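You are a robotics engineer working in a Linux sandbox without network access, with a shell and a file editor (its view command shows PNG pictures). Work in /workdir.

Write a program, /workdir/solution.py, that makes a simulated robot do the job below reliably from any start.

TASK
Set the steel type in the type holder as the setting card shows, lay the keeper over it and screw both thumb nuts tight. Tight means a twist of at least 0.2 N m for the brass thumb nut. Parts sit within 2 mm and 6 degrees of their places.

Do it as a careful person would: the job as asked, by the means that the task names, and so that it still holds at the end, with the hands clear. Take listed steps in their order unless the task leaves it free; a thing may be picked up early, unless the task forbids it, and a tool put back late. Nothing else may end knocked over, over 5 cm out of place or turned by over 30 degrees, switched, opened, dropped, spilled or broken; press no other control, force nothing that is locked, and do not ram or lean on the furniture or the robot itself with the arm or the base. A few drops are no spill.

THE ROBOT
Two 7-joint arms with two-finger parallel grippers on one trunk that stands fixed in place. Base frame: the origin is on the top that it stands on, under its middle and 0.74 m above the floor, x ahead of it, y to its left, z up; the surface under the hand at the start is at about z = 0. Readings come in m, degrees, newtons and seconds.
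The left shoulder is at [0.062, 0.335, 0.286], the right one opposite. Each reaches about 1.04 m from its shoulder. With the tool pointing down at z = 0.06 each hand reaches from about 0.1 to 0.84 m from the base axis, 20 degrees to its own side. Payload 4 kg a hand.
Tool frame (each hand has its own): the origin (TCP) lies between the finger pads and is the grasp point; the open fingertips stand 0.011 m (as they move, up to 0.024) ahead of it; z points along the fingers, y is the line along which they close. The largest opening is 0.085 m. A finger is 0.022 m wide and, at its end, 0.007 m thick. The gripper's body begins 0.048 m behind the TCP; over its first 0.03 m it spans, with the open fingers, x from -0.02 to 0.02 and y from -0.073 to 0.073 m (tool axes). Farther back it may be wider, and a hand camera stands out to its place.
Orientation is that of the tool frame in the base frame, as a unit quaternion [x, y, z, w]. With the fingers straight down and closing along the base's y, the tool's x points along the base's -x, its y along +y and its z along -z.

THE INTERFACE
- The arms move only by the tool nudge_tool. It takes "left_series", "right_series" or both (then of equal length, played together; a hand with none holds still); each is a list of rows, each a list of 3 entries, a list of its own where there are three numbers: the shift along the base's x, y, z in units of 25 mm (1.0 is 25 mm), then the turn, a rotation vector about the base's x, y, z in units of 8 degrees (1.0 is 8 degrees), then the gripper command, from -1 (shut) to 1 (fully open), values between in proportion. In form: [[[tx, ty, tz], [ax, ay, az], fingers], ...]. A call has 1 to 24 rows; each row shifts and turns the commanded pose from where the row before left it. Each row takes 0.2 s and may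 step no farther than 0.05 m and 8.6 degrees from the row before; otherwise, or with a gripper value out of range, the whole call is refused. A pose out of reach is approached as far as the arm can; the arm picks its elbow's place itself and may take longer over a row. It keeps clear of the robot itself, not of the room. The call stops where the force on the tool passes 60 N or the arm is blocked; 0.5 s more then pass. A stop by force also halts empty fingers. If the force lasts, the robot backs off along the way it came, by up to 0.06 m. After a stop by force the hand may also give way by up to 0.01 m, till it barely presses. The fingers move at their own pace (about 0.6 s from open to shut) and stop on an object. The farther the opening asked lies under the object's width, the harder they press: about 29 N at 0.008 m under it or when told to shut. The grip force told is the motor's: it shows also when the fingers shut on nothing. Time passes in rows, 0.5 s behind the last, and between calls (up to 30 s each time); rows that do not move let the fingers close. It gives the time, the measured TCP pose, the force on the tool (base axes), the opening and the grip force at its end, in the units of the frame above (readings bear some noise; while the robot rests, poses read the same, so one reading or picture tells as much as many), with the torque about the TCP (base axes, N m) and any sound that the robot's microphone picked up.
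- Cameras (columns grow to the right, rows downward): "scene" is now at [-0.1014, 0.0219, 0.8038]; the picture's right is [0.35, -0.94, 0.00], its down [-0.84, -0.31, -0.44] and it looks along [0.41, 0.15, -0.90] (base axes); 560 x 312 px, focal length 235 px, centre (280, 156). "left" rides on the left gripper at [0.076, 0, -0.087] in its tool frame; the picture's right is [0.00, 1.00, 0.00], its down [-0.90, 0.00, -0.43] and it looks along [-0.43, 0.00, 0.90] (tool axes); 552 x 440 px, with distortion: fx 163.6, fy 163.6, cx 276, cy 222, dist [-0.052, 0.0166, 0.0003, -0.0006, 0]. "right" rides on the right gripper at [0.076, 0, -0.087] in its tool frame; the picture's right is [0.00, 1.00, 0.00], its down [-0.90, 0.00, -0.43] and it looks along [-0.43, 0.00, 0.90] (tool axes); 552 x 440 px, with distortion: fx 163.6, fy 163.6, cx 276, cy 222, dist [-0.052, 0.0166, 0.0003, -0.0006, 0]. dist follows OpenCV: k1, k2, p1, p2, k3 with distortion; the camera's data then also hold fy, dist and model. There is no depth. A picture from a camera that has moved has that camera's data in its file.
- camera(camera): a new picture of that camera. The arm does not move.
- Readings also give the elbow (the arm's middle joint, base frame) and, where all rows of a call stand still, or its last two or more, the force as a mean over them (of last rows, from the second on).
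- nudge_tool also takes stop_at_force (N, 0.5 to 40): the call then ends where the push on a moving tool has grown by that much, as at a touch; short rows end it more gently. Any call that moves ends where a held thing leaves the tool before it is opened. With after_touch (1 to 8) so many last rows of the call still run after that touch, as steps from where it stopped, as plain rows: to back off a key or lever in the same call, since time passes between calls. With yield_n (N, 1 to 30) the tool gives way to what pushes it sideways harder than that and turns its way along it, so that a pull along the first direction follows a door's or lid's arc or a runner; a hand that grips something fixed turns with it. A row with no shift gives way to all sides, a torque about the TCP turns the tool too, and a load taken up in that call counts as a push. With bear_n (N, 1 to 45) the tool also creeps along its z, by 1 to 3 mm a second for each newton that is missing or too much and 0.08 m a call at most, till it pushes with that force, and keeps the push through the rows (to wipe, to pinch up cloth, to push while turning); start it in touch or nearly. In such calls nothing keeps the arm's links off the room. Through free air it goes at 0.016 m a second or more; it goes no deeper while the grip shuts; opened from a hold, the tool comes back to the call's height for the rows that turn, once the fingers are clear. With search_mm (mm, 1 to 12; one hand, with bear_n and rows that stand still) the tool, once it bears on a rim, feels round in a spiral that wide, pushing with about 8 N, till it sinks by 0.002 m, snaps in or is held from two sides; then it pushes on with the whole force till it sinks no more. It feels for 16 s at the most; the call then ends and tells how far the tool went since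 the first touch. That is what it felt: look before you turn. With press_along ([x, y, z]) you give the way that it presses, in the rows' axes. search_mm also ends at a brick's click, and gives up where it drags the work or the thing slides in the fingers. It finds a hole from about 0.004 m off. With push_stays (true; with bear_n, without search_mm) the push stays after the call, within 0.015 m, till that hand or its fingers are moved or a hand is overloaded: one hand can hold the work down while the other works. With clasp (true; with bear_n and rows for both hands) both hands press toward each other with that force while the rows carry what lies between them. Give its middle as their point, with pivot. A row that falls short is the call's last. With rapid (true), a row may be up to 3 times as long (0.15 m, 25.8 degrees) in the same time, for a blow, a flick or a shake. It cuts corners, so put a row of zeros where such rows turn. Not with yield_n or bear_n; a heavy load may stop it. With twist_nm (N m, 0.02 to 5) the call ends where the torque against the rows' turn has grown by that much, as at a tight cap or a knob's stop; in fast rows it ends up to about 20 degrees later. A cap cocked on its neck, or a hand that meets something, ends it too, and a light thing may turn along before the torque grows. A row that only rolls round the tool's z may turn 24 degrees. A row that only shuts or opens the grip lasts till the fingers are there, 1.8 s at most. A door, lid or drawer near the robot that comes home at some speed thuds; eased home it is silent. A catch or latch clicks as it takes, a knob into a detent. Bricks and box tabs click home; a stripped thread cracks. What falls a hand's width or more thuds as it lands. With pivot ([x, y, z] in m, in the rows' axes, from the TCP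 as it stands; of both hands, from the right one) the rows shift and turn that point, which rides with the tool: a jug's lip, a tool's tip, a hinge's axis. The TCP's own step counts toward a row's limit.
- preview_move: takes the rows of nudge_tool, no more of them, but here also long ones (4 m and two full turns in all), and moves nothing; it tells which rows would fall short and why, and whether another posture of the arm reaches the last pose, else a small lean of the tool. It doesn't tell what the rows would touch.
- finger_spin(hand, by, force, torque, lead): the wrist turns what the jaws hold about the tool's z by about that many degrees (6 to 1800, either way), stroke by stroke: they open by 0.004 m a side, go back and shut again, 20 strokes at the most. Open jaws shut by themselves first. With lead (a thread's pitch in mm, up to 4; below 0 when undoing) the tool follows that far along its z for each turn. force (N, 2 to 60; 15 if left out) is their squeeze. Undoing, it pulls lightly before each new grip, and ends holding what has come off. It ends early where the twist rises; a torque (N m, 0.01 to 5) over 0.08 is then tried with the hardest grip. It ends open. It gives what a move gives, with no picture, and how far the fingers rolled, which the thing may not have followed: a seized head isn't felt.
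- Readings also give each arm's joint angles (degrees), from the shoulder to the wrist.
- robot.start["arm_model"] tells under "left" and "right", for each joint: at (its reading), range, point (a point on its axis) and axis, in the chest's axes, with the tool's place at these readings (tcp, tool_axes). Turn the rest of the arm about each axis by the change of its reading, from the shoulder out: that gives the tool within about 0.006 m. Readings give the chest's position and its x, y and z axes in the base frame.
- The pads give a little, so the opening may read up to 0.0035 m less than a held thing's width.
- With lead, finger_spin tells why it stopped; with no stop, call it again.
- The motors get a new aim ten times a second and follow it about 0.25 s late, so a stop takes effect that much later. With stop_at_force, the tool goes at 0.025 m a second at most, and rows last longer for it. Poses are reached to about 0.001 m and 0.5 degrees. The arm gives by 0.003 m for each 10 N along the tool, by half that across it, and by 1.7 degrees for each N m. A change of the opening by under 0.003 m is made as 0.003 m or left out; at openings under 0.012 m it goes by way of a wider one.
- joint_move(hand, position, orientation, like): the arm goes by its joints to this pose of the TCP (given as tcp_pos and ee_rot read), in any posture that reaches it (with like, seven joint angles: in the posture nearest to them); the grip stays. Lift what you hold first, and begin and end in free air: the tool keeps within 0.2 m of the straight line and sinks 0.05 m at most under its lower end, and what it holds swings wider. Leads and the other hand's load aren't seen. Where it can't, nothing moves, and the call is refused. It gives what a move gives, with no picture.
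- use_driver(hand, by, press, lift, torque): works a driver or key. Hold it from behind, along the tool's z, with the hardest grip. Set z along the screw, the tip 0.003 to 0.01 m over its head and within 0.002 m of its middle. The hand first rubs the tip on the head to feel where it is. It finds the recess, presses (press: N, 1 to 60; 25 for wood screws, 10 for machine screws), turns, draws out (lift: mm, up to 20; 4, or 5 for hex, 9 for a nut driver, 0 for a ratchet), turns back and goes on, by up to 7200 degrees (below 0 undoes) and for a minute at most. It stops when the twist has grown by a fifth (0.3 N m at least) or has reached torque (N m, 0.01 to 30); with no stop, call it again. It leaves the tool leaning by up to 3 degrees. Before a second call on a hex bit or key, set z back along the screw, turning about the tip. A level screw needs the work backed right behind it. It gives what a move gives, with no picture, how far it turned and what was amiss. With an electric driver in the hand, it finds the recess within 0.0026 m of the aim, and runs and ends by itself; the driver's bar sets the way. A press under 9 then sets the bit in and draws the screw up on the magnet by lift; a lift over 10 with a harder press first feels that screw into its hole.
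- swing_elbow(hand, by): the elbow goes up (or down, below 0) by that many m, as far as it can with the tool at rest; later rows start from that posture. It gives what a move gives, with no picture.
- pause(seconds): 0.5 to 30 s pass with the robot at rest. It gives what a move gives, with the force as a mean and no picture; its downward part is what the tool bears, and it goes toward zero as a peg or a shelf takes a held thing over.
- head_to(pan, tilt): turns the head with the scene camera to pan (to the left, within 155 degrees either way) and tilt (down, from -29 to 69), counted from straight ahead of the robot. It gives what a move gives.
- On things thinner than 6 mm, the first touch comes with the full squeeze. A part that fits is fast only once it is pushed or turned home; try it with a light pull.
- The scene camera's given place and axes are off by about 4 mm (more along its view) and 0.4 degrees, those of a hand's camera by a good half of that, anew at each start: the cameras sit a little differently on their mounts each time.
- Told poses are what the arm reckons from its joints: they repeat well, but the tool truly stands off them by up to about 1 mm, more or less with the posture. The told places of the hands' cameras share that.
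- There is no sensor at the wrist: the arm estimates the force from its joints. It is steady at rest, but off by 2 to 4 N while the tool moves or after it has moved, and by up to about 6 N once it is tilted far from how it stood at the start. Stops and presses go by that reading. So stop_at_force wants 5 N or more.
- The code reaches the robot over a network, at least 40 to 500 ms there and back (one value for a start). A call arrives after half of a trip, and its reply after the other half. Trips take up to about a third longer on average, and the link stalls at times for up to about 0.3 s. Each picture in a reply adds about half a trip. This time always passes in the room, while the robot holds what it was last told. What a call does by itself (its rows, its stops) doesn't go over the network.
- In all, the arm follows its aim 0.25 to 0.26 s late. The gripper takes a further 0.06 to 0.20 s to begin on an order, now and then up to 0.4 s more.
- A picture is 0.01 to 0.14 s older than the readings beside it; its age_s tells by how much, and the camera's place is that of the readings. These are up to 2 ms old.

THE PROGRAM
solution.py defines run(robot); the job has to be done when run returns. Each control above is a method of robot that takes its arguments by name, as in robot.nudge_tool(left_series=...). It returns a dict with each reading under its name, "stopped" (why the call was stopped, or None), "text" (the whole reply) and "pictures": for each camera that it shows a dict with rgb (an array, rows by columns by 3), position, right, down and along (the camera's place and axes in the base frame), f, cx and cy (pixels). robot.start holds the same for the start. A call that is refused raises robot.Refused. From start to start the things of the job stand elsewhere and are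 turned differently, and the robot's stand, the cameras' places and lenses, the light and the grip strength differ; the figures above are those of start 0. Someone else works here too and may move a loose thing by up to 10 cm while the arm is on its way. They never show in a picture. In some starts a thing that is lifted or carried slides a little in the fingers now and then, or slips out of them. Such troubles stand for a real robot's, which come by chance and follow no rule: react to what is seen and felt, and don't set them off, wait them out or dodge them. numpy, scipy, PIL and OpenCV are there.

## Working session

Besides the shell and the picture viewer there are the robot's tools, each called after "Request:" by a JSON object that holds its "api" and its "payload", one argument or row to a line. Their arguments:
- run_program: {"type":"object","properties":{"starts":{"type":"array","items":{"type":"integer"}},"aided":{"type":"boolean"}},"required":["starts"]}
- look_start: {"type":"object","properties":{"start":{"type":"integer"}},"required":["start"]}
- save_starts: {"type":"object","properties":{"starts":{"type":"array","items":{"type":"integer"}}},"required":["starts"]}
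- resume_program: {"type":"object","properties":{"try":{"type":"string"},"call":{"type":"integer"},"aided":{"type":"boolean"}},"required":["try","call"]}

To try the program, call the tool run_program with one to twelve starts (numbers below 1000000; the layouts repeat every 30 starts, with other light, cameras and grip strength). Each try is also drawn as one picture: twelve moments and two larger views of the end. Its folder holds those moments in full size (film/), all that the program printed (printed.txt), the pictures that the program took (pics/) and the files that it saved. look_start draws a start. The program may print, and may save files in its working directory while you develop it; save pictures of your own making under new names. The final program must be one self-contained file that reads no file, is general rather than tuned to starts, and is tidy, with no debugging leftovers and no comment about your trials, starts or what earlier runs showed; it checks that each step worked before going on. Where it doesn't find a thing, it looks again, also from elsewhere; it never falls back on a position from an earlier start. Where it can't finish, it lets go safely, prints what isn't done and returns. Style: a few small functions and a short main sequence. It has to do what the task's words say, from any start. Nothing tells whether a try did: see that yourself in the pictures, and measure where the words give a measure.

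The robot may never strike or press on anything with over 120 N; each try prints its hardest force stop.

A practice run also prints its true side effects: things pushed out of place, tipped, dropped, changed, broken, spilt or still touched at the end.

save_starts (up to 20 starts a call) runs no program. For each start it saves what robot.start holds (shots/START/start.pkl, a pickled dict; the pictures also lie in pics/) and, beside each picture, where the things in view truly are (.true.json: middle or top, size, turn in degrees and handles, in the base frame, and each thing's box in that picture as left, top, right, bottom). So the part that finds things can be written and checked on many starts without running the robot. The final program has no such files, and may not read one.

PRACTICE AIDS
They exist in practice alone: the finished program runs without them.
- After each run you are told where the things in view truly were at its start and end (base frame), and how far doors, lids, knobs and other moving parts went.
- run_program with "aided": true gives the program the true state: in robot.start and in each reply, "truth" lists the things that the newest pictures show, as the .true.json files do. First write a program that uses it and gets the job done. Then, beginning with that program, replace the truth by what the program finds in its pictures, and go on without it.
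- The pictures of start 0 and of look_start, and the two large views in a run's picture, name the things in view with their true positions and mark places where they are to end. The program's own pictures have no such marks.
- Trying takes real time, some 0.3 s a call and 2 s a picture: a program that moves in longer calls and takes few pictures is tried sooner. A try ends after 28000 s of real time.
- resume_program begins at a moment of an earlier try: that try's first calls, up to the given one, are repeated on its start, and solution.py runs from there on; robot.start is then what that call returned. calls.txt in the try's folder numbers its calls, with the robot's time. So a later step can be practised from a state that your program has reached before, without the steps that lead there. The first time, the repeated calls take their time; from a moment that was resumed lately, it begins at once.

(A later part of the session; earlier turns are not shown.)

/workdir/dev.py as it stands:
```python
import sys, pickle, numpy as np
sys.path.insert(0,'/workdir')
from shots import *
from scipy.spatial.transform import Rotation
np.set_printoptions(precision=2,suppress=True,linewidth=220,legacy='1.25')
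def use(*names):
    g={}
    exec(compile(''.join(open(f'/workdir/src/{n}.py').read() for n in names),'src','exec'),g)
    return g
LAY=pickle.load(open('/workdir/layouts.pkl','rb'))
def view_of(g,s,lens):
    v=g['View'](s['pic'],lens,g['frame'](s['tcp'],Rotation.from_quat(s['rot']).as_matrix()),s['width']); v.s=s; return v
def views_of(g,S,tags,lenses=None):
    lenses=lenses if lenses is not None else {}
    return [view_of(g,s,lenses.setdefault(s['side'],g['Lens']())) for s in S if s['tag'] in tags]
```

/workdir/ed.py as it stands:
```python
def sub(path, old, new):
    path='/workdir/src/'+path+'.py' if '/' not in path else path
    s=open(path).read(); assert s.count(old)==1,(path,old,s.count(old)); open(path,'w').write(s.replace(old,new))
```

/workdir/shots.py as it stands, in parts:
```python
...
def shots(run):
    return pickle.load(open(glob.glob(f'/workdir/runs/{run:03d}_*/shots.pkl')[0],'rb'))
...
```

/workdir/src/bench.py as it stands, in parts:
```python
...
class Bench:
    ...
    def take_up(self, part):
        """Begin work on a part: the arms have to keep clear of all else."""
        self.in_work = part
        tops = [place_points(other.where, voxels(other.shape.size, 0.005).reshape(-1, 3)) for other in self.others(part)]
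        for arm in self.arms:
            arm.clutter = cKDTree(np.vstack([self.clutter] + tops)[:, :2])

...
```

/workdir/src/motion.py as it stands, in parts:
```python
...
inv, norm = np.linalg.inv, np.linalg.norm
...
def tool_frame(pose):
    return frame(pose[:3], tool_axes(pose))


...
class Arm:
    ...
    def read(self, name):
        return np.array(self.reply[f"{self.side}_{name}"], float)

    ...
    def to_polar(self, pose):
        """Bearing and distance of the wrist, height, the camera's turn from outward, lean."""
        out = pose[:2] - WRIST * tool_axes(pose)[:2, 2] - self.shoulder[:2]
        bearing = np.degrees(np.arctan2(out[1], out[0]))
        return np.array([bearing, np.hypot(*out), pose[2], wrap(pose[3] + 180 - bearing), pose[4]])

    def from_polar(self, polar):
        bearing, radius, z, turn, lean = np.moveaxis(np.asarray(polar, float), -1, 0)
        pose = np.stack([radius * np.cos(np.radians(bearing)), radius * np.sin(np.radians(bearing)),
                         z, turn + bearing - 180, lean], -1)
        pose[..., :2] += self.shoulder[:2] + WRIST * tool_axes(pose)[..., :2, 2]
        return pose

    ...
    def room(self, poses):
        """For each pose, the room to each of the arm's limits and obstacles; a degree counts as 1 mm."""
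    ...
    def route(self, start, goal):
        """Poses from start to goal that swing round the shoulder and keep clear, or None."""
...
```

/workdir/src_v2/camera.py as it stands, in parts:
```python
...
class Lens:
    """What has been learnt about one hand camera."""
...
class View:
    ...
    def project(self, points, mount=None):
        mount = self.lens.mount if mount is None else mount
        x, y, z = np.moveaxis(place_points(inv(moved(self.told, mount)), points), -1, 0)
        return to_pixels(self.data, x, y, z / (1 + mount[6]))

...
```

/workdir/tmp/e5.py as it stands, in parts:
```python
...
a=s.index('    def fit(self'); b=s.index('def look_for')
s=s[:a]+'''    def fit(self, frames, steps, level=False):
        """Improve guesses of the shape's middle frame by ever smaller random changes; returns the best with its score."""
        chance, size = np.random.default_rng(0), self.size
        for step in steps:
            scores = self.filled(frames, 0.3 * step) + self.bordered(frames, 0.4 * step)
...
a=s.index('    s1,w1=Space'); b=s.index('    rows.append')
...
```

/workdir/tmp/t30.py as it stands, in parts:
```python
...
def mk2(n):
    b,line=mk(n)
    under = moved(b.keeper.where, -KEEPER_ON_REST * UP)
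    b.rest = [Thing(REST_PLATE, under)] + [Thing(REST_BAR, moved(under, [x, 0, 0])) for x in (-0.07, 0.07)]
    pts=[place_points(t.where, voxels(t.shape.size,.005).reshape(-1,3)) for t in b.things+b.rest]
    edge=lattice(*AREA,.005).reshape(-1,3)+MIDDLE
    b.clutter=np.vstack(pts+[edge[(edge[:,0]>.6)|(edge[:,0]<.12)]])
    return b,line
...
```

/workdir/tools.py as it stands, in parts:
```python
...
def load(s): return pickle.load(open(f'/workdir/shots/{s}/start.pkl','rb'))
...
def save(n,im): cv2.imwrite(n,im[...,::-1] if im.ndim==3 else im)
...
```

```bash
cd /workdir && grep -n -B14 -A3 "SHORT right resists" runs/029_start9/log.txt | cut -c1-330 | head -40; sed -n 583,592p runs/029_start9/calls.txt | cut -c1-400
```

```text
207-[778s 563] find_again nut True brass thumb nut err [-0.6, -0.2, 0.0] yaw 110.0 tilt 0 shot 71
208-[781s 565] == call 555 nut ('right', 'pick', array([   0.3 ,   -0.1 ,    0.03, -160.  ,    0.  ]), 'place', array([ 0.19,  0.23,  0.08, -9.8 , -0.  ]), 'goal', [194.4, 234.9, 53.2], 'cost', 1, 'of', 224, 'q', [36, 22, -10, 124, 6, 35, -30])
209-[784s 566]      align confirm 1.0 [0.3, -0.2, 0.0] [ 0.  0. -0.]
210-[784s 566]   confirm ([0.3, -0.2, 0.0], 'brass thumb nut err [-0.3, -0.3, 0.0] yaw 110.0 tilt 0') shot 72
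211-[791s 571]   picked w 0.0276
212-[802s 584]      align take_aim 0.9 [-0.3, -0.1, 0.3] [-0.    0.   -0.03]
213-[802s 584]      align see_held 1.0 [0.2, -0.3, -0.1] [-0. -0. -0.]
214-[802s 584]   aim shot 74 change [0.1, 0.4, 0.1] [0. 0. 0.] | held brass thumb nut err [-1.0, 0.3, 0.0] yaw 109.8 tilt 0 | base type keeper err [-0.3, 0.5, -0.3] yaw 0.5 tilt 0 z 36.2
215-[809s 590]     # 579 nudge_tool STOP stopped in row 5 (right hand): the force on the tool changed by as much as was asked; the commanded pose now l
216-[810s 592]   felt to 48.8 F [-0.7 -1.   7.3]
217-[876s 672]     # 581 spin [194.3, 235.5, 74.3] 0.0416 ['fingers rolled: 1000.0']
218-[947s 746]     # 582 spin [194.9, 235.7, 70.0] 0.0416 ['fingers rolled: 900.0']
219-[985s 784]     # 583 finger_spin STOP the twist at the wrist rose to the torque asked for
220-[985s 784]     # 583 spin [194.5, 235.9, 69.2] 0.0416 ['fingers rolled: 244.0', 'stopped: the twist at the wrist rose to the torque asked for']
221:[1003s 804]     SHORT right resists_twist new rows 10 pose [ 0.18  0.23  0.06 -9.75  0.64] q [ 58.7  56.3 -37.7  74.4  34.6  61.3  69.5] elbow [ 0.25 -0.04  0.52] []
222-[1003s 804] TROUBLE the right arm was stopped: None call 589
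223-[1014s 813]      align find_again 0.95 [-3.1, 1.3, 0.0] [ 0.    0.   -0.47]
224-[1014s 813] find_again holder True type holder err [0.1, -0.0] yaw 0.5 tilt 0 shot 75
583 984.6 s finger_spin
584 989.0 s nudge_tool
585 990.6 s nudge_tool
586 995.9 s nudge_tool
587 997.8 s nudge_tool
588 1000.5 s nudge_tool
589 1002.7 s pause
590 1004.4 s pause
591 1005.7 s nudge_tool
592 1006.0 s preview_move
```

```bash
cd /workdir && grep -n -B22 -A22 "tighten False" runs/029_start20/log.txt | cut -c1-300
```

```text
175-[720s 497]      align take_aim 0.87 [1.1, 1.3, 0.2] [ 0.    0.   -0.36]
176-[720s 497]      align see_held 0.92 [-0.4, 0.9, -0.7] [-0.06 -0.5  -0.08]
177-[720s 497]   aim shot 61 change [0.4, 0.9, 0.7] [ 0.06 -0.5   0.08] | held type keeper err [1.2, 0.3, -0.7] yaw -0.0 tilt 7 | base type holder err [0.9, 0.7] yaw -0.2 tilt 0 z 0.1
178-[729s 505]   felt to 35.7 F [0.1 1.2 2.5]
179-[748s 517]      align lay_keeper 0.95 [0.4, -0.4, 0.0] [0.   0.   0.12]
180-[748s 517]      align lay_keeper 0.82 [0.5, -0.0, -0.9] [-0.   -0.21  0.15]
181-[748s 517]   seated True [0.0, 0.3, 35.6] 0.2 type keeper err [0.8, 0.3, -0.8] yaw -0.1 tilt 0 type holder err [0.5, 0.3] yaw -0.1 tilt 0
182-[756s 523]      align find_again 1.0 [0.1, 1.2, 0.0] [ 0.  0. -0.]
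183-[756s 523] find_again nut True brass thumb nut err [0.6, -0.3, 0.0] yaw 81.0 tilt 0 shot 64
184-[760s 525] == call 469 nut ('right', 'pick', array([   0.36,   -0.06,    0.03, -140.  ,    0.  ]), 'place', array([  0.3 ,   0.29,   0.08, -30.08,  -0.  ]), 'goal', [295.6, 285.3, 53.1], 'cost', 1, 'of', 224, 'q', [34, 28, -11, 111, 8, 42, -10])
185-[764s 528]      align confirm 1.0 [0.4, 0.6, 0.0] [0. 0. 0.]
186-[764s 528]   confirm ([0.4, 0.6, 0.0], 'brass thumb nut err [1.1, 0.3, 0.0] yaw 81.0 tilt 0') shot 65
187-[771s 533]   picked w 0.028
188-[784s 545]      align take_aim 0.9 [-0.3, 0.1, -0.0] [-0.   -0.   -0.02]
189-[784s 545]      align see_held 1.0 [0.2, -0.1, -0.1] [ 0. -0.  0.]
190-[784s 545]   aim shot 67 change [0.1, 0.2, 0.1] [0. 0. 0.] | held brass thumb nut err [-0.4, 0.6, 0.1] yaw 81.0 tilt 0 | base type keeper err [0.9, 0.6, -0.8] yaw -0.1 tilt 0 z 35.7
191-[793s 552]     # 491 nudge_tool STOP stopped in row 6 (right hand): the force on the tool changed by as much as was asked; the commanded pose now l
192-[794s 554]   felt to 48.9 F [0.  2.  7.3]
193-[858s 618]     # 493 spin [295.5, 286.2, 75.0] 0.042 ['fingers rolled: 970.0']
194-[931s 692]     # 494 spin [295.3, 287.0, 72.9] 0.0416 ['fingers rolled: 900.0']
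195-[969s 728]     # 495 finger_spin STOP the twist at the wrist rose to the torque asked for
196-[969s 728]     # 495 spin [294.8, 285.7, 72.4] 0.0416 ['fingers rolled: 295.0', 'stopped: the twist at the wrist rose to the torque asked for']
197:[969s 728]   tighten False 72.4
198-[1032s 792]     # 496 spin [295.7, 285.5, 75.4] 0.0416 ['fingers rolled: -770.0']
199-[1104s 853]     # 497 spin [295.7, 285.9, 78.6] 0.0416 ['fingers rolled: -720.0']
200-[1176s 914]     # 498 spin [295.1, 286.0, 81.7] 0.0416 ['fingers rolled: -720.0']
201-[1243s 974]     # 499 spin [295.7, 286.6, 83.1] 0.0416 ['fingers rolled: -540.0']
202-[1305s 1034]     # 500 spin [295.0, 285.5, 84.7] 0.0416 ['fingers rolled: -540.0']
203-[1367s 1100]     # 501 spin [295.7, 286.4, 85.7] 0.0416 ['fingers rolled: -540.0']
204-[1398s 1128]     # 502 finger_spin STOP the grip shut on nothing
205-[1398s 1128]     # 502 spin [296.1, 287.2, 88.8] 0.0 ['fingers rolled: -142.0']
206-[1398s 1128] TROUBLE a thumb nut does not come tight call 502
207-[1412s 1142]      align find_again 0.95 [-3.0, -0.2, 0.0] [ 0.    0.   -0.03]
208-[1412s 1142] find_again holder True type holder err [0.2, 0.3] yaw -0.0 tilt 0 shot 68
209-[1418s 1147]      align find_again 1.0 [1.0, -1.8, 0.0] [ 0.    0.   -0.53]
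210-[1418s 1147] find_again type block True type block err [0.7, -0.1, -0.5] yaw -0.5 tilt 0 shot 69
211-[1450s 1171]   finds [(1.26, [295.9, 286.8, 62.0]), (0.96, [294.3, 284.8, 57.3]), (0.38, [299.2, 286.6, 36.3])]
212-[1450s 1176]   refined [295.4, 286.7, 62.1] up [ 0. -0. -1.] border [0.81] filled [0.43] views 5
213-[1450s 1176]   closely at [295.7, 287.7, 30.0] True shot 75
214-[1450s 1176] LOOKED FOR nut [295.4, 286.7, 70.1] tilt 180.0 brass thumb nut err [0.4, 0.7, 5.1] yaw 175.5 tilt 0
215-[1450s 1176] == call 536 nut None
216-[1450s 1183] == call 536 nut None
217-[1450s 1183] == call 536 nut None
218-[1450s 1185] == call 536 nut None
219-[1450s 1185] TROUBLE no hand can take the nut to its place call 536
```

```bash
cd /workdir && for n in 19 22 18 20; do echo "=== $n"; grep -n -B5 -A2 "no clear way" runs/029_start$n/log.txt | cut -c1-300; done
```

```text
=== 19
46-[272s 187]   put down [  0.34  -0.29   0.08 135.54  32.62]
47-[278s 191]      align find_again 1.0 [0.4, 0.2, 0.0] [0.  0.  0.1]
48-[278s 191] find_again holder True type holder err [-1.0, 0.2] yaw 0.1 tilt 0 shot 25
49-[327s 221]   closely at [350.0, -300.0, 19.0] True shot 31
50-[327s 221] LOOKED FOR type [350.0, -300.0, 0.0] tilt 0.0 letter k type err [0.0, 0.0, 0.0] yaw -1.0 tilt 0
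51:[329s 222] TROUBLE no clear way for the left hand call 200
52-[335s 227]      align find_again 1.0 [-0.2, 0.1, 0.0] [0.  0.  0.1]
53-[335s 227] find_again holder True type holder err [-0.9, 0.4] yaw 0.1 tilt 0 shot 31
=== 22
190-[565s 428]      align lay_keeper 0.95 [0.4, 0.0, 0.0] [0.   0.   0.09]
191-[565s 428]      align lay_keeper 0.85 [-0.5, 0.0, -0.5] [ 0.   -0.11  0.41]
192-[565s 428]   seated True [-0.9, -0.0, 36.0] 0.1 type keeper err [-1.3, -0.3, -0.9] yaw 0.3 tilt 0 type holder err [-1.3, -0.2] yaw 0.0 tilt 0
193-[572s 433]      align find_again 1.0 [-0.1, -1.2, 0.0] [ 0.  0. -0.]
194-[572s 433] find_again nut True brass thumb nut err [-1.6, 0.3, 0.0] yaw 107.0 tilt 0 shot 65
195:[573s 433] TROUBLE no clear way for the left hand call 461
196-[579s 437]      align find_again 0.95 [-2.9, 0.0, 0.0] [ 0.    0.   -0.02]
197-[579s 437] find_again holder True type holder err [-1.2, -0.3] yaw -0.0 tilt 0 shot 66
198-[583s 440]      align find_again 1.0 [1.4, -0.4, 0.0] [ 0.    0.   -1.93]
199-[583s 440] find_again type block True type block err [-1.0, -0.5, -0.5] yaw 0.1 tilt 0 shot 67
200:[589s 444] TROUBLE no clear way for the left hand call 475
201-[596s 448]      align find_again 0.95 [-3.1, -0.2, 0.0] [0.   0.   0.01]
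202-[596s 448] find_again holder True type holder err [-1.5, -0.2] yaw 0.0 tilt 0 shot 69
=== 18
205-[1037s 803]     # 519 nudge_tool STOP stopped in row 3 (right hand): the torque grew by the amount asked; the commanded pose is now the measured one
206-[1039s 804]   resists True turned -9
207-[1039s 804]   tighten True 71.3
208-[1046s 809]      align find_again 1.0 [0.0, -0.1, 0.0] [ 0.  0. -0.]
209-[1046s 809] find_again nut True brass thumb nut err [-0.5, 0.4, 0.0] yaw 117.0 tilt 0 shot 68
210:[1048s 810] TROUBLE no clear way for the right hand call 526
211-[1057s 815]      align find_again 0.95 [-2.9, 0.3, 0.0] [ 0.   0.  -0.1]
212-[1057s 815] find_again holder True type holder err [0.2, -0.1] yaw -0.1 tilt 0 shot 69
213-[1062s 818]      align find_again 1.0 [1.8, -1.3, 0.0] [ 0.    0.   -0.27]
214-[1062s 818] find_again type block True type block err [-0.4, -0.0, -0.5] yaw -0.3 tilt 0 shot 70
215:[1082s 829] TROUBLE no clear way for the right hand call 546
216-[1092s 835]      align find_again 0.95 [-3.2, -0.1, 0.0] [ 0.    0.   -0.07]
217-[1092s 835] find_again holder True type holder err [0.1, 0.1] yaw -0.1 tilt 0 shot 73
=== 20
219-[1450s 1185] TROUBLE no hand can take the nut to its place call 536
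220-[1477s 1201]      align find_again 0.95 [-3.1, 0.5, 0.0] [ 0.    0.   -0.01]
221-[1477s 1201] find_again holder True type holder err [0.7, 0.4] yaw -0.0 tilt 0 shot 75
222-[1484s 1206]      align find_again 1.0 [0.7, -2.0, 0.0] [ 0.    0.   -0.51]
223-[1484s 1206] find_again type block True type block err [0.6, 0.1, -0.5] yaw -0.5 tilt 0 shot 76
224:[1498s 1214] TROUBLE no clear way for the right hand call 556
225-[1504s 1219]      align find_again 0.95 [-3.0, -0.5, 0.0] [ 0.    0.   -0.02]
226-[1504s 1219] find_again holder True type holder err [0.2, 0.5] yaw -0.0 tilt 0 shot 79
227-[1511s 1223]      align find_again 1.0 [0.9, -2.1, 0.0] [ 0.    0.   -0.54]
228-[1511s 1223] find_again type block True type block err [0.4, 0.0, -0.5] yaw -0.5 tilt 0 shot 80
229:[1525s 1233] TROUBLE no clear way for the right hand call 575
230-[1532s 1237]      align find_again 0.95 [-2.7, 0.2, 0.0] [ 0.    0.   -0.01]
231-[1532s 1237] find_again holder True type holder err [0.5, 0.1] yaw -0.0 tilt 0 shot 83
232-[1538s 1241]      align find_again 1.0 [0.8, -1.9, 0.0] [ 0.    0.   -0.56]
233-[1538s 1241] find_again type block True type block err [0.4, 0.0, -0.5] yaw -0.6 tilt 0 shot 84
234:[1552s 1250] TROUBLE no clear way for the right hand call 594
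235-[1559s 1255]      align find_again 0.95 [-3.2, 0.2, 0.0] [ 0.    0.   -0.01]
236-[1559s 1255] find_again holder True type holder err [0.6, 0.3] yaw -0.0 tilt 0 shot 87
```

```bash
cd /workdir && cat tmp/v1.py; cat shots.py; ls runs/029_start9 | head; grep -n -B12 "cannot be made out" runs/029_start9/log.txt | cut -c1-250
```

```text
from dev import *
import sys
def crops(items,out,k=2.6,box=(196,130,356,290),cols=3):
    ims=[]; cache={}
    for run,i,*b in items:
        S=cache.setdefault(run,None) or pickle.load(open(f'runs/{run}/shots.pkl','rb')); cache[run]=S
        x0,y0,x1,y1=b[0] if b else box
        im=S[i]['pic']['rgb'][y0:y1,x0:x1]; im=cv2.resize((255*(im/255.)**.7).astype(np.uint8),(int((box[2]-box[0])*k),int((box[3]-box[1])*k)),interpolation=cv2.INTER_CUBIC)
        cv2.putText(im,f"{run[-7:]} {i} {S[i]['tag'][:9]} {S[i]['pose'][3]:.0f} {S[i]['pose'][4]:.0f}",(5,16),0,.5,(255,255,0),1); ims.append(im)
    while len(ims)%cols: ims.append(np.zeros_like(ims[0]))
    save(out,np.vstack([np.hstack(ims[i:i+cols]) for i in range(0,len(ims),cols)]))
if __name__=='__main__':
    crops([('025_start11',41),('025_start11',56),('025_start11',83,(116,30,436,350)),('025_start18',34),('025_start18',35),('025_start5',21)],'tmp/a.png')
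import pickle, glob, cv2, numpy as np
from tools import *
def shots(run):
    return pickle.load(open(glob.glob(f'/workdir/runs/{run:03d}_*/shots.pkl')[0],'rb'))
def show(S,out,crop=(176,120,376,320),k=2.5,cols=4,gamma=0.7):
    ims=[]
    for s in S:
        im=s['pic']['rgb'][crop[1]:crop[3],crop[0]:crop[2]]
        im=(255*(im/255.)**gamma).astype(np.uint8)
        im=up(im,k); cv2.putText(im,f"{s['tag']} {s.get('name','')} {s['side'][0]} {s.get('turn','')} {s.get('lean','')}",(5,16),0,.55,(255,255,0),1); ims.append(im)
    while len(ims)%cols: ims.append(np.zeros_like(ims[0]))
    save(out,np.vstack([np.hstack(ims[i:i+cols]) for i in range(0,len(ims),cols)]))
def all_runs(*nums):
    for n in nums:
        for f in sorted(glob.glob(f'/workdir/runs/{n:03d}_*/shots.pkl')):
            yield f.split('/')[-2], pickle.load(open(f,'rb'))
def cam_axes(p): return np.array([p['right'],p['down'],p['along']]).T
calls.txt
film
film.png
log.txt
pics
printed.txt
shots.pkl
solution.py
62-[247s 177] == call 167 type ('right', 'pick', array([  0.16,   0.37,   0.06, 155.34,  -8.  ]), 'place', array([   0.2 ,    0.12,    0.06, -179.85,   -8.  ]), 'goal', [194.1, 122.0, 7.8], 'cost', 35, 'of', 19, 'q', [78, 66, -2, 29, -6, 83, -102])
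63-[249s 179]      glyph confirm 0.89 [0.4, 0.4] 
64-[249s 179]   confirm ([0.2, -0.5, 0.0], 'dash type err [0.0, -0.9, -0.0] yaw 0.3 tilt 0') shot 23
65-[255s 183]   picked w 0.012
66-[256s 185]     preview: right hand would fall short: row 3, 4, 5, 6, 7, 8 (row 3: the arm would meet the other arm; short by 0.028 m and 4.0 degrees; another posture of the arm reaches the last pose)
67-[256s 185]     preview: right hand would fall short: row 1, 2, 3, 4, 5, 6, 7, 8, 9, 10 (row 1: the arm would meet the other arm; short by 0.015 m and 1.0 degrees; another posture of the arm reaches the last pose)
68-[256s 186]     preview: right hand would fall short: row 2, 3, 4, 5, 6 (row 2: the arm would meet the other arm; short by 0.006 m and 1.0 degrees; another posture of the arm reaches the last pose)
69-[256s 186]     preview: right hand would fall short: row 1, 2, 3, 4, 5, 6, 7, 8 (row 1: the arm would meet the other arm; short by 0.015 m and 2.0 degrees; another posture of the arm reaches the last pose)
70-[256s 186]     preview: right hand would fall short: row 3, 4, 5, 6, 7, 8 (row 3: the arm would meet the other arm; short by 0.022 m and 3.0 degrees; another posture of the arm reaches the last pose)
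71-[256s 187]     preview: right hand would fall short: row 1, 2, 3, 4, 5, 6, 7, 8, 9 (row 1: the arm would meet the other arm; short by 0.016 m and 1.0 degrees; another posture of the arm reaches the last pose)
72-[256s 187]     preview: right hand would fall short: row 3, 4, 5, 6, 7, 8 (row 3: the arm would meet the other arm; short by 0.026 m and 3.0 degrees; another posture of the arm reaches the last pose)
73-[256s 187]     preview: right hand would fall short: row 1, 2, 3, 4, 5, 6, 7, 8, 9 (row 1: the arm would meet the other arm; short by 0.016 m and 1.0 degrees; another posture of the arm reaches the last pose)
74:[256s 187] TROUBLE the type in the hand and the holder cannot be made out call 184
```

```bash
cd /workdir && cat > tmp/b1.py <<'EOF'
from dev import *
g=use('motion','camera','things'); globals().update(g)
def vw(s):
    L=Lens(); L.mat=s['mat']; L.mount=s['mount']; return view_of(g,s,L)
rows=[]
for run,idx,pt in (('029_start9',(78,79,103,104,105),None),('029_start20',(71,72,73,90,91),None),('029_start22',(72,73,74,86,87),None)):
    S=pickle.load(open(f'runs/{run}/shots.pkl','rb')); a=[];b=[]
    for i in idx:
        s=S[i]; v=vw(s); nuts=[t for t in s['truth'] if 'nut' in t['name']]
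        px=[v.project(np.array(t['centre'])) for t in nuts]; p=min(px,key=lambda p:norm(p-[276,180])).astype(int)
        sl=np.s_[max(0,p[1]-35):p[1]+35,p[0]-35:p[0]+35]
        im=s['pic']['rgb'][sl]; a.append(cv2.resize(im,(280,280),interpolation=cv2.INTER_CUBIC)); b.append(cv2.resize(cv2.cvtColor((v.brass[sl]*255).astype(np.uint8),cv2.COLOR_GRAY2RGB),(280,280),interpolation=0))
        rgb=s['pic']['rgb'].astype(float)/s['mat']; l=np.log(rgb[p[1]-6:p[1]+7,p[0]-6:p[0]+7].reshape(-1,3)+6); d=np.c_[l[:,0]-l[:,1],l[:,1]-l[:,2]]
        print(run,i,s['side'],'mat',s['mat'],'r-g,g-b',np.median(d,0),'rgb',np.median(s['pic']['rgb'][p[1]-6:p[1]+7,p[0]-6:p[0]+7].reshape(-1,3),0))
    rows+= [np.hstack(a),np.hstack(b)]
save('tmp/a.png',np.vstack(rows[:4]))
EOF
./py tmp/b1.py
```

```text
029_start9 78 right mat [0.78 1.   0.9 ] r-g,g-b [0.46 0.74] rgb [94. 75. 30.]
029_start9 79 right mat [0.78 1.   0.9 ] r-g,g-b [0.45 0.58] rgb [182. 147.  72.]
029_start9 103 left mat [0.78 1.   0.88] r-g,g-b [0.48 0.77] rgb [91. 71. 25.]
029_start9 104 left mat [0.78 1.   0.88] r-g,g-b [0.48 0.69] rgb [150. 121.  53.]
029_start9 105 left mat [0.78 1.   0.88] r-g,g-b [0.5  0.78] rgb [107.  81.  29.]
029_start20 71 right mat [0.78 1.   0.83] r-g,g-b [0.48 0.84] rgb [83. 64. 20.]
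029_start20 72 right mat [0.78 1.   0.83] r-g,g-b [0.46 0.76] rgb [103.  79.  25.]
029_start20 73 right mat [0.78 1.   0.83] r-g,g-b [0.48 0.72] rgb [115.  90.  35.]
029_start20 90 right mat [0.78 1.   0.83] r-g,g-b [0.48 0.81] rgb [88. 67. 22.]
029_start20 91 right mat [0.78 1.   0.83] r-g,g-b [0.48 0.82] rgb [90. 70. 25.]
029_start22 72 left mat [0.85 1.   0.86] r-g,g-b [0.33 0.46] rgb [246. 209. 112.]
029_start22 73 left mat [0.85 1.   0.86] r-g,g-b [0.27 0.34] rgb [255. 227. 138.]
029_start22 74 left mat [0.85 1.   0.86] r-g,g-b [0.49 0.8 ] rgb [153. 109.  39.]
029_start22 86 left mat [0.85 1.   0.86] r-g,g-b [0.48 0.83] rgb [96. 67. 22.]
029_start22 87 left mat [0.85 1.   0.86] r-g,g-b [0.46 0.73] rgb [196. 144.  57.]
```

View /workdir/tmp/a.png

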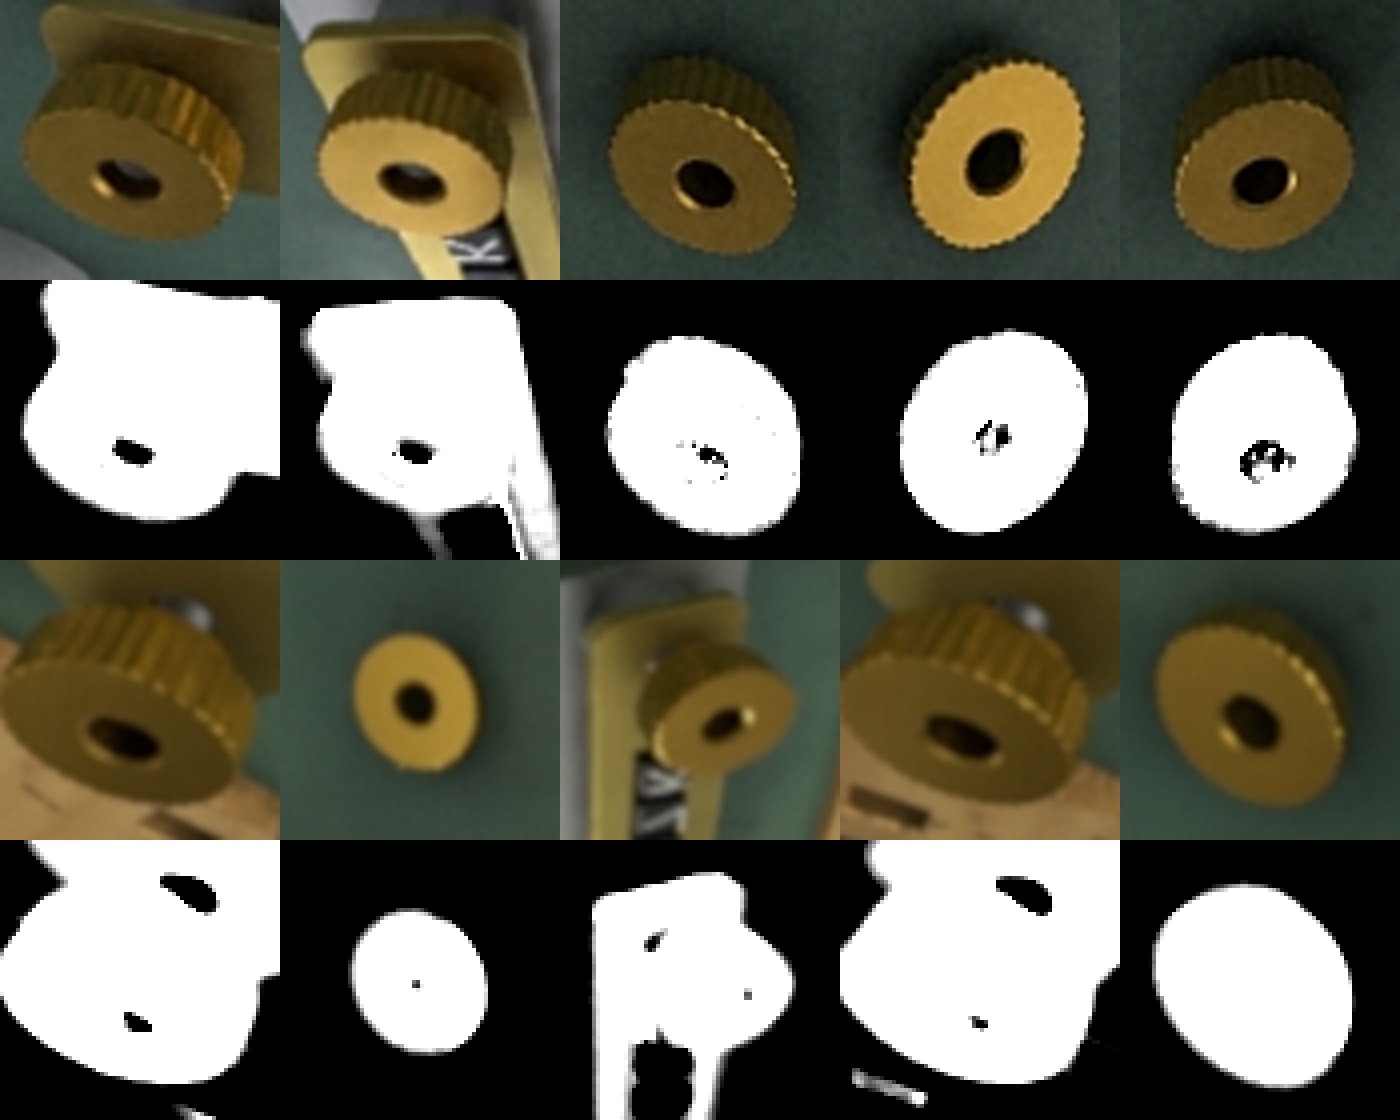

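```bash
cd /workdir && cat > tmp/t31.py <<'EOF'
exec(open('tmp/t30.py').read().split("if __name__")[0])
import re
for n,i in ((22,65),(22,67),(22,68),(18,68),(19,30),(20,77),(20,78)):
    b,line=mk2(n); S=pickle.load(open(f'runs/029_start{n}/shots.pkl','rb')); s=S[i]
    arm=b.arms[s['side']=='right']; b.take_up(b.nuts[0])
    arm.aim=tool_frame(s['pose']); arm.reply=dict(arm.reply); arm.reply[f'{arm.side}_joint angles']=s['q']
    goal=arm.from_polar([75.0 * arm.sign, 0.42, 0.31, 0.0, 0.0])
    start=arm.pose
    r=arm.route(start,goal)
    print(n,i,s['side'],s['pose'],'polar',arm.to_polar(start),'q',s['q'],'route',r is not None)
    print('   room',arm.room([start,goal])*1000)
    line=arm.from_polar(np.linspace(arm.to_polar(start),arm.to_polar(goal),30)); print('   straight',arm.room(line).min(0)*1000)
EOF
./py tmp/t31.py
```

```text
Traceback (most recent call last):
  File "/workdir/tmp/t31.py", line 1, in <module>
    exec(open('tmp/t30.py').read().split("if __name__")[0])
    ~~~~^^^^^^^^^^^^^^^^^^^^^^^^^^^^^^^^^^^^^^^^^^^^^^^^^^^
  File "<string>", line 1
    exec(open('tmp/t27.py').read().split("
                                         ^
SyntaxError: unterminated string literal (detected at line 1)
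```

```bash
cd /workdir && python3 - <<'EOF'
a=open('tmp/t27.py').read().split("if __name__")[0]
b=open('tmp/t30.py').read().split("\n",1)[1].split("if __name__")[0]
open('off.py','w').write(a+b)
s=open('tmp/t31.py').read().split("\n",1)[1]
open('tmp/t31.py','w').write("from off import *\n"+s)
EOF
./py tmp/t31.py
```

```text
22 65 left [  0.37  -0.29   0.1  120.    -0.  ] polar [-63.22   0.69   0.1    3.22  -0.  ] q [ 59.8  66.8 -14.2  32.7  13.3  81.7  -7.8] route False
   room [[453.26  18.74  56.39  74.39  31.61 154.78  86.51 202.02 104.47 131.25 172.  ]
 [286.49 185.51   6.7   70.89  35.11 158.   302.49 321.      inf 379.35 380.59]]
   straight [ 286.49   18.74    6.7    64.85   31.61  154.78   86.51  202.02  -36.58  131.25 -129.84]
22 67 left [  0.22  -0.39   0.09 120.     7.5 ] polar [-78.48   0.7    0.09  18.48   7.5 ] q [ 75.2  67.4 -12.5  33.4  14.6  73.  -23. ] route False
   room [[453.87  18.13  57.59  66.42  39.58 138.91  73.45  41.42    inf  57.63 331.83]
 [286.49 185.51   6.7   70.89  35.11 158.   302.49 321.      inf 379.35 380.59]]
   straight [ 286.49   18.13    6.7    59.93   35.11  138.91   73.45   41.42  -32.35   57.63 -130.63]
22 68 left [  0.37  -0.28   0.09 120.    -0.  ] polar [-62.87   0.69   0.09   2.87  -0.  ] q [ 59.   65.9 -13.9  37.3  13.1  77.7  -7.5] route False
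   room [[446.19  25.81  55.84  71.3   34.7  155.13  72.52 204.04  97.9  132.76 170.56]
 [286.49 185.51   6.7   70.89  35.11 158.   302.49 321.      inf 379.35 380.59]]
   straight [ 286.49   25.81    6.7    63.53   34.7   155.13   72.52  204.04  -38.46  132.76 -127.22]
18 68 right [  0.37   0.42   0.1  -90.    22.5 ] polar [63.6   0.71  0.1  26.4  22.5 ] q [ 60.1  71.2 -17.2  27.6   7.1  61.8  25.5] route False
   room [[462.88   9.12  61.03  55.52  50.48 127.99  88.98 207.22  51.41 129.85 174.  ]
 [286.49 185.51   6.7   70.89  35.11 158.   302.49 321.      inf 379.35 380.59]]
   straight [ 286.49    9.12    6.7    50.78   35.11  127.99   88.98  207.22  -52.14  129.85 -173.85]
19 30 left [  0.26  -0.38   0.09 120.     7.5 ] polar [-75.43   0.7    0.09  15.43   7.5 ] q [ 70.4  69.1 -22.5  30.5  23.9  75.6 -22.4] route False
   room [[458.07  13.93  58.55  67.72  38.28 142.11 107.64  77.71    inf  71.99 294.73]
 [286.49 185.51   6.7   70.89  35.11 158.   302.49 321.      inf 379.35 380.59]]
   straight [ 286.49   13.93    6.7    60.36   35.11  142.11  107.64   77.71     inf   71.99 -135.95]
20 77 right [  0.3    0.19   0.09 -90.   -15.  ] polar [ 68.57   0.65   0.09  21.43 -15.  ] q [69.  57.6  1.6 55.3  4.2 81.2 20.6] route True
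   room [[403.9   68.1   48.67  75.37  30.63 138.07  74.69 144.12    inf 106.59 252.16]
 [286.49 185.51   6.7   70.89  35.11 158.   302.49 321.      inf 379.35 380.59]]
   straight [286.49  68.1    6.7   68.36  30.63 138.07  74.69 144.12    inf 106.59 -62.49]
20 78 right [   0.27    0.22    0.09 -165.    -30.  ] polar [ 59.08   0.69   0.09 -44.08 -30.  ] q [ 60.1  68.    4.8  38.6 -24.6  96.3 -40.2] route False
   room [[445.95  26.05  59.26  89.89  16.11 115.83  63.88 151.52    inf 151.18 149.05]
 [286.49 185.51   6.7   70.89  35.11 158.   302.49 321.      inf 379.35 380.59]]
   straight [286.49  26.05   6.7   70.89  16.11 115.83  63.88 151.52    inf 151.18 -78.64]
```

```bash
cd /workdir && cat > tmp/e7.py <<'EOF'
from ed import sub
sub('motion','''        for attempt in range(200):
            stops = [a, b]
            if attempt:
                shift = chance.normal(size=5) * [12, 0.05, 0.08, 25, 8] * min(1.0, attempt / 40)
                shift[2] = abs(shift[2])
                stops[1:1] = [a + (b - a) * part + shift for part in np.sort(chance.random(2))]
''','''        for attempt in range(400):
            stops = [a, b]
            if attempt:
                shift = chance.normal(size=5) * [12, 0.05, 0.08, 25, 8] * min(2.0, attempt / 40)
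                shift[2] = abs(shift[2])
                stops[1:1] = a + (b - a) * np.sort(chance.random((2, 5 if attempt % 2 else 1)), axis=0) + shift
''')
EOF
./py tmp/e7.py; cat > tmp/t32.py <<'EOF'
from off import *
tot=0;bad=0;t0=time.time(); rng=np.random.default_rng(1); ln=[]
for n in (22,18,19,20,9,3,26):
    b,line=mk2(n); S=pickle.load(open(f'runs/029_start{n}/shots.pkl','rb')); b.take_up(b.nuts[0])
    for i in rng.choice(len(S),60):
        s=S[i]; arm=b.arms[s['side']=='right']
        start=s['pose'].copy(); start[2]=max(start[2],.11)
        arm.aim=tool_frame(start); arm.reply=dict(arm.reply); arm.reply[f'{arm.side}_joint angles']=s['q']
        park=arm.from_polar([75.0 * arm.sign, 0.42, 0.31, 0.0, 0.0])
        o=[x for x in S if x['side']==s['side']]; other=o[rng.integers(len(o))]['pose'].copy(); other[2]=max(other[2],.11)
        for name,a,c in (('park',arm.pose,park),('from',park,start),('other',arm.pose,other)):
            r=arm.route(a,c); tot+=1
            if r is None: bad+=1; print(n,i,name,s['side'],arm.to_polar(a),arm.to_polar(c),arm.room([a,c]).min(0)*1000)
            else: ln.append(r[:,2].max())
print(bad,tot,time.time()-t0,np.percentile(ln,[50,90,99,100]))
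EOF
./py tmp/t32.py
```

```text
0 1260 6.306585073471069 [0.31 0.31 0.38 0.39]
```

```bash
cd /workdir && grep -n -B8 -A3 "SHORT right try_travel" runs/029_start9/log.txt | cut -c1-330; sed -n 760,772p runs/029_start9/calls.txt; grep -c SHORT runs/029_start9/log.txt; grep -E "SHORT|TROUBLE" runs/029_start9/log.txt | cut -c1-250; ./py - <<'EOF'
from dev import *
S=pickle.load(open('runs/029_start9/shots.pkl','rb'))
for i in range(104,113): print(i,S[i]['tag'],S[i]['side'],S[i]['pose'],S[i]['q'],S[i]['call'])
EOF
```

```text
234-[1105s 890]   closely at [196.6, 235.0, 56.2] False shot 92
235-[1137s 911]   finds [(0.96, [196.6, 235.0, 55.7]), (0.94, [197.4, 234.8, 55.0]), (0.72, [198.5, 237.0, 45.5])]
236-[1137s 916]   refined [197.6, 236.8, 53.9] up [-0.  0. -1.] border [0.73] filled [0.11] views 5
237-[1137s 916]   closely at [196.7, 235.3, 55.8] False shot 97
238-[1192s 950]   finds [(0.8, [315.5, 348.5, 13.7]), (0.18, [223.2, 172.2, 59.1]), (0.17, [222.9, 170.9, 57.4])]
239-[1243s 981]   finds [(0.93, [314.4, 348.7, 14.9]), (0.93, [314.6, 348.5, 14.7]), (0.93, [314.4, 349.0, 15.3])]
240-[1243s 985]   refined [314.0, 348.6, 8.8] up [-0. -0.  1.] border [0.88] filled [0.] views 5
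241-[1243s 985]   closely at [315.5, 348.5, 13.7] False shot 107
242:[1302s 1020]     SHORT right try_travel views rows 45 pose [   0.51   -0.2     0.26 -129.62   -9.64] q [  9.9  31.2 -16.3  74.7  12.9  83.9  23.5] elbow [ 0.27 -0.3   0.65] []
243-[1302s 1020] TROUBLE the right arm was stopped: None call 769
244-[1309s 1025]      align find_again 0.96 [-3.0, 0.0, 0.0] [ 0.    0.   -0.46]
245-[1309s 1025] find_again holder True type holder err [0.1, -0.0] yaw 0.5 tilt 0 shot 111
--
323-[2613s 2119]     preview: right hand would fall short: row 24 (row 24: the arm would meet the other arm; short by 0.037 m and 1.0 degrees; no clear posture reaches the last pose from here; it does with the tool turned by [4.0, 15.0, 0.0] degrees about the base axes)
324-[2626s 2136]   finds [(0.92, [314.3, 348.9, 15.4]), (0.22, [206.5, 252.4, 60.0]), (0.21, [209.3, 253.6, 63.8])]
325-[2668s 2166]     preview: right hand would fall short: row 24 (row 24: the arm would meet the robot's body; short by 0.009 m and 1.0 degrees; no clear posture reaches the last pose from here; it does with the tool turned by [11.0, 11.0, 0.0] degrees about the base axes)
326-[2686s 2182]   finds [(0.91, [314.6, 349.5, 14.3]), (-0.92, [272.1, 381.0, 78.2]), (-0.92, [353.4, 318.8, 68.2])]
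327-[2686s 2187]   refined [314.2, 348.8, 8.6] up [ 0. -0.  1.] border [0.84] filled [0.] views 5
328-[2686s 2187]   closely at [314.3, 348.9, 15.4] False shot 277
329-[2720s 2211]     preview: right hand would fall short: row 5, 6, 7 (row 5: the arm would meet the other arm; short by 0.013 m and 2.0 degrees; no clear posture reaches the last pose from here; it does with the tool turned by [4.0, 14.0, 2.0] degrees about the base axes)
330-[2763s 2248]   finds [(0.25, [190.0, 199.5, 36.9]), (0.25, [189.1, 199.1, 39.2]), (0.23, [184.5, 231.2, 61.0])]
331:[2789s 2264]     SHORT right try_travel views rows 10 pose [   0.04    0.15    0.12 -134.74  -14.52] q [ 70.4  45.3 -28.3  83.6   9.9  65.2 -52.5] elbow [ 0.17 -0.05  0.58] []
332-[2789s 2264] TROUBLE the right arm was stopped: None call 1610
333-[2794s 2268]      align find_again 0.96 [-3.2, 0.0, 0.0] [ 0.    0.   -0.45]
334-[2794s 2268] find_again holder True type holder err [0.1, 0.4] yaw 0.5 tilt 0 shot 284
760 1281.8 s camera
761 1282.2 s preview_move
762 1286.8 s nudge_tool
763 1287.9 s pause
764 1288.1 s camera
765 1289.3 s nudge_tool
766 1293.4 s nudge_tool
767 1293.7 s preview_move
768 1299.3 s nudge_tool
769 1301.5 s pause
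770 1303.2 s pause
771 1303.4 s preview_move
772 1307.5 s nudge_tool
4
[256s 187] TROUBLE the type in the hand and the holder cannot be made out call 184
[1003s 804]     SHORT right resists_twist new rows 10 pose [ 0.18  0.23  0.06 -9.75  0.64] q [ 58.7  56.3 -37.7  74.4  34.6  61.3  69.5] elbow [ 0.25 -0.04  0.52] []
[1003s 804] TROUBLE the right arm was stopped: None call 589
[1302s 1020]     SHORT right try_travel views rows 45 pose [   0.51   -0.2     0.26 -129.62   -9.64] q [  9.9  31.2 -16.3  74.7  12.9  83.9  23.5] elbow [ 0.27 -0.3   0.65] []
[1302s 1020] TROUBLE the right arm was stopped: None call 769
[1824s 1447] TROUBLE a nut has fallen and is not to be found call 1098
[2358s 1890] TROUBLE a nut has fallen and is not to be found call 1383
[2789s 2264]     SHORT right try_travel views rows 10 pose [   0.04    0.15    0.12 -134.74  -14.52] q [ 70.4  45.3 -28.3  83.6   9.9  65.2 -52.5] elbow [ 0.17 -0.05  0.58] []
[2789s 2264] TROUBLE the right arm was stopped: None call 1610
[3015s 2453] TROUBLE no clear way for the right hand call 1746
[3471s 2812] TROUBLE a nut has fallen and is not to be found call 2000
[3696s 3004]     SHORT right travel park rows 43 pose [  0.17  -0.73   0.32 104.54   0.01] q [-54.6  16.1  26.6  87.3  -6.6  78.3   6.1] elbow [ 0.12 -0.43  0.69] []
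[3696s 3004] TROUBLE the right arm was stopped: None call 2137
104 views/look_round left [   0.23    0.38    0.09 -165.    -22.5 ] [-12.8  25.4   3.6 132.6  -1.6  44.4   2.7] 728
105 views/look_round left [  0.3    0.31   0.1  -75.   -45.  ] [-41.   34.8   7.2 142.  -57.8  50.4  -0.8] 733
106 views/look_round right [  0.36   0.33   0.1   15.   -45.  ] [ 72.2  60.  -19.6  68.7  75.6  59.   68.9] 742
107 views/look_round right [  0.25   0.32   0.1  -90.     7.5 ] [ 62.9  58.5 -26.1  53.7  22.7  64.9   5.3] 748
108 views/look_round right [   0.28    0.26    0.09 -105.     22.5 ] [ 56.9  44.9 -18.8  90.   24.7  26.1 -13.2] 752
109 views/look_round left [   0.24    0.38    0.11 -150.    -15.  ] [-17.7  16.2   1.7 135.3  -5.   43.3  -6.5] 760
110 views/look_round left [  0.17   0.5    0.11 150.    22.5 ] [-105.3   19.2  -21.2  142.1  -25.8   32.4  138.3] 764
111 views/locate right [   0.12    0.13    0.11 -180.     -0.  ] [ 78.3  34.6  -6.4  99.5   5.3  46.1 -87. ] 774
112 views/locate right [  0.26   0.33   0.1  -30.    -0.  ] [ 64.6  69.5 -38.6  32.7  35.6  84.2  65.8] 778
```

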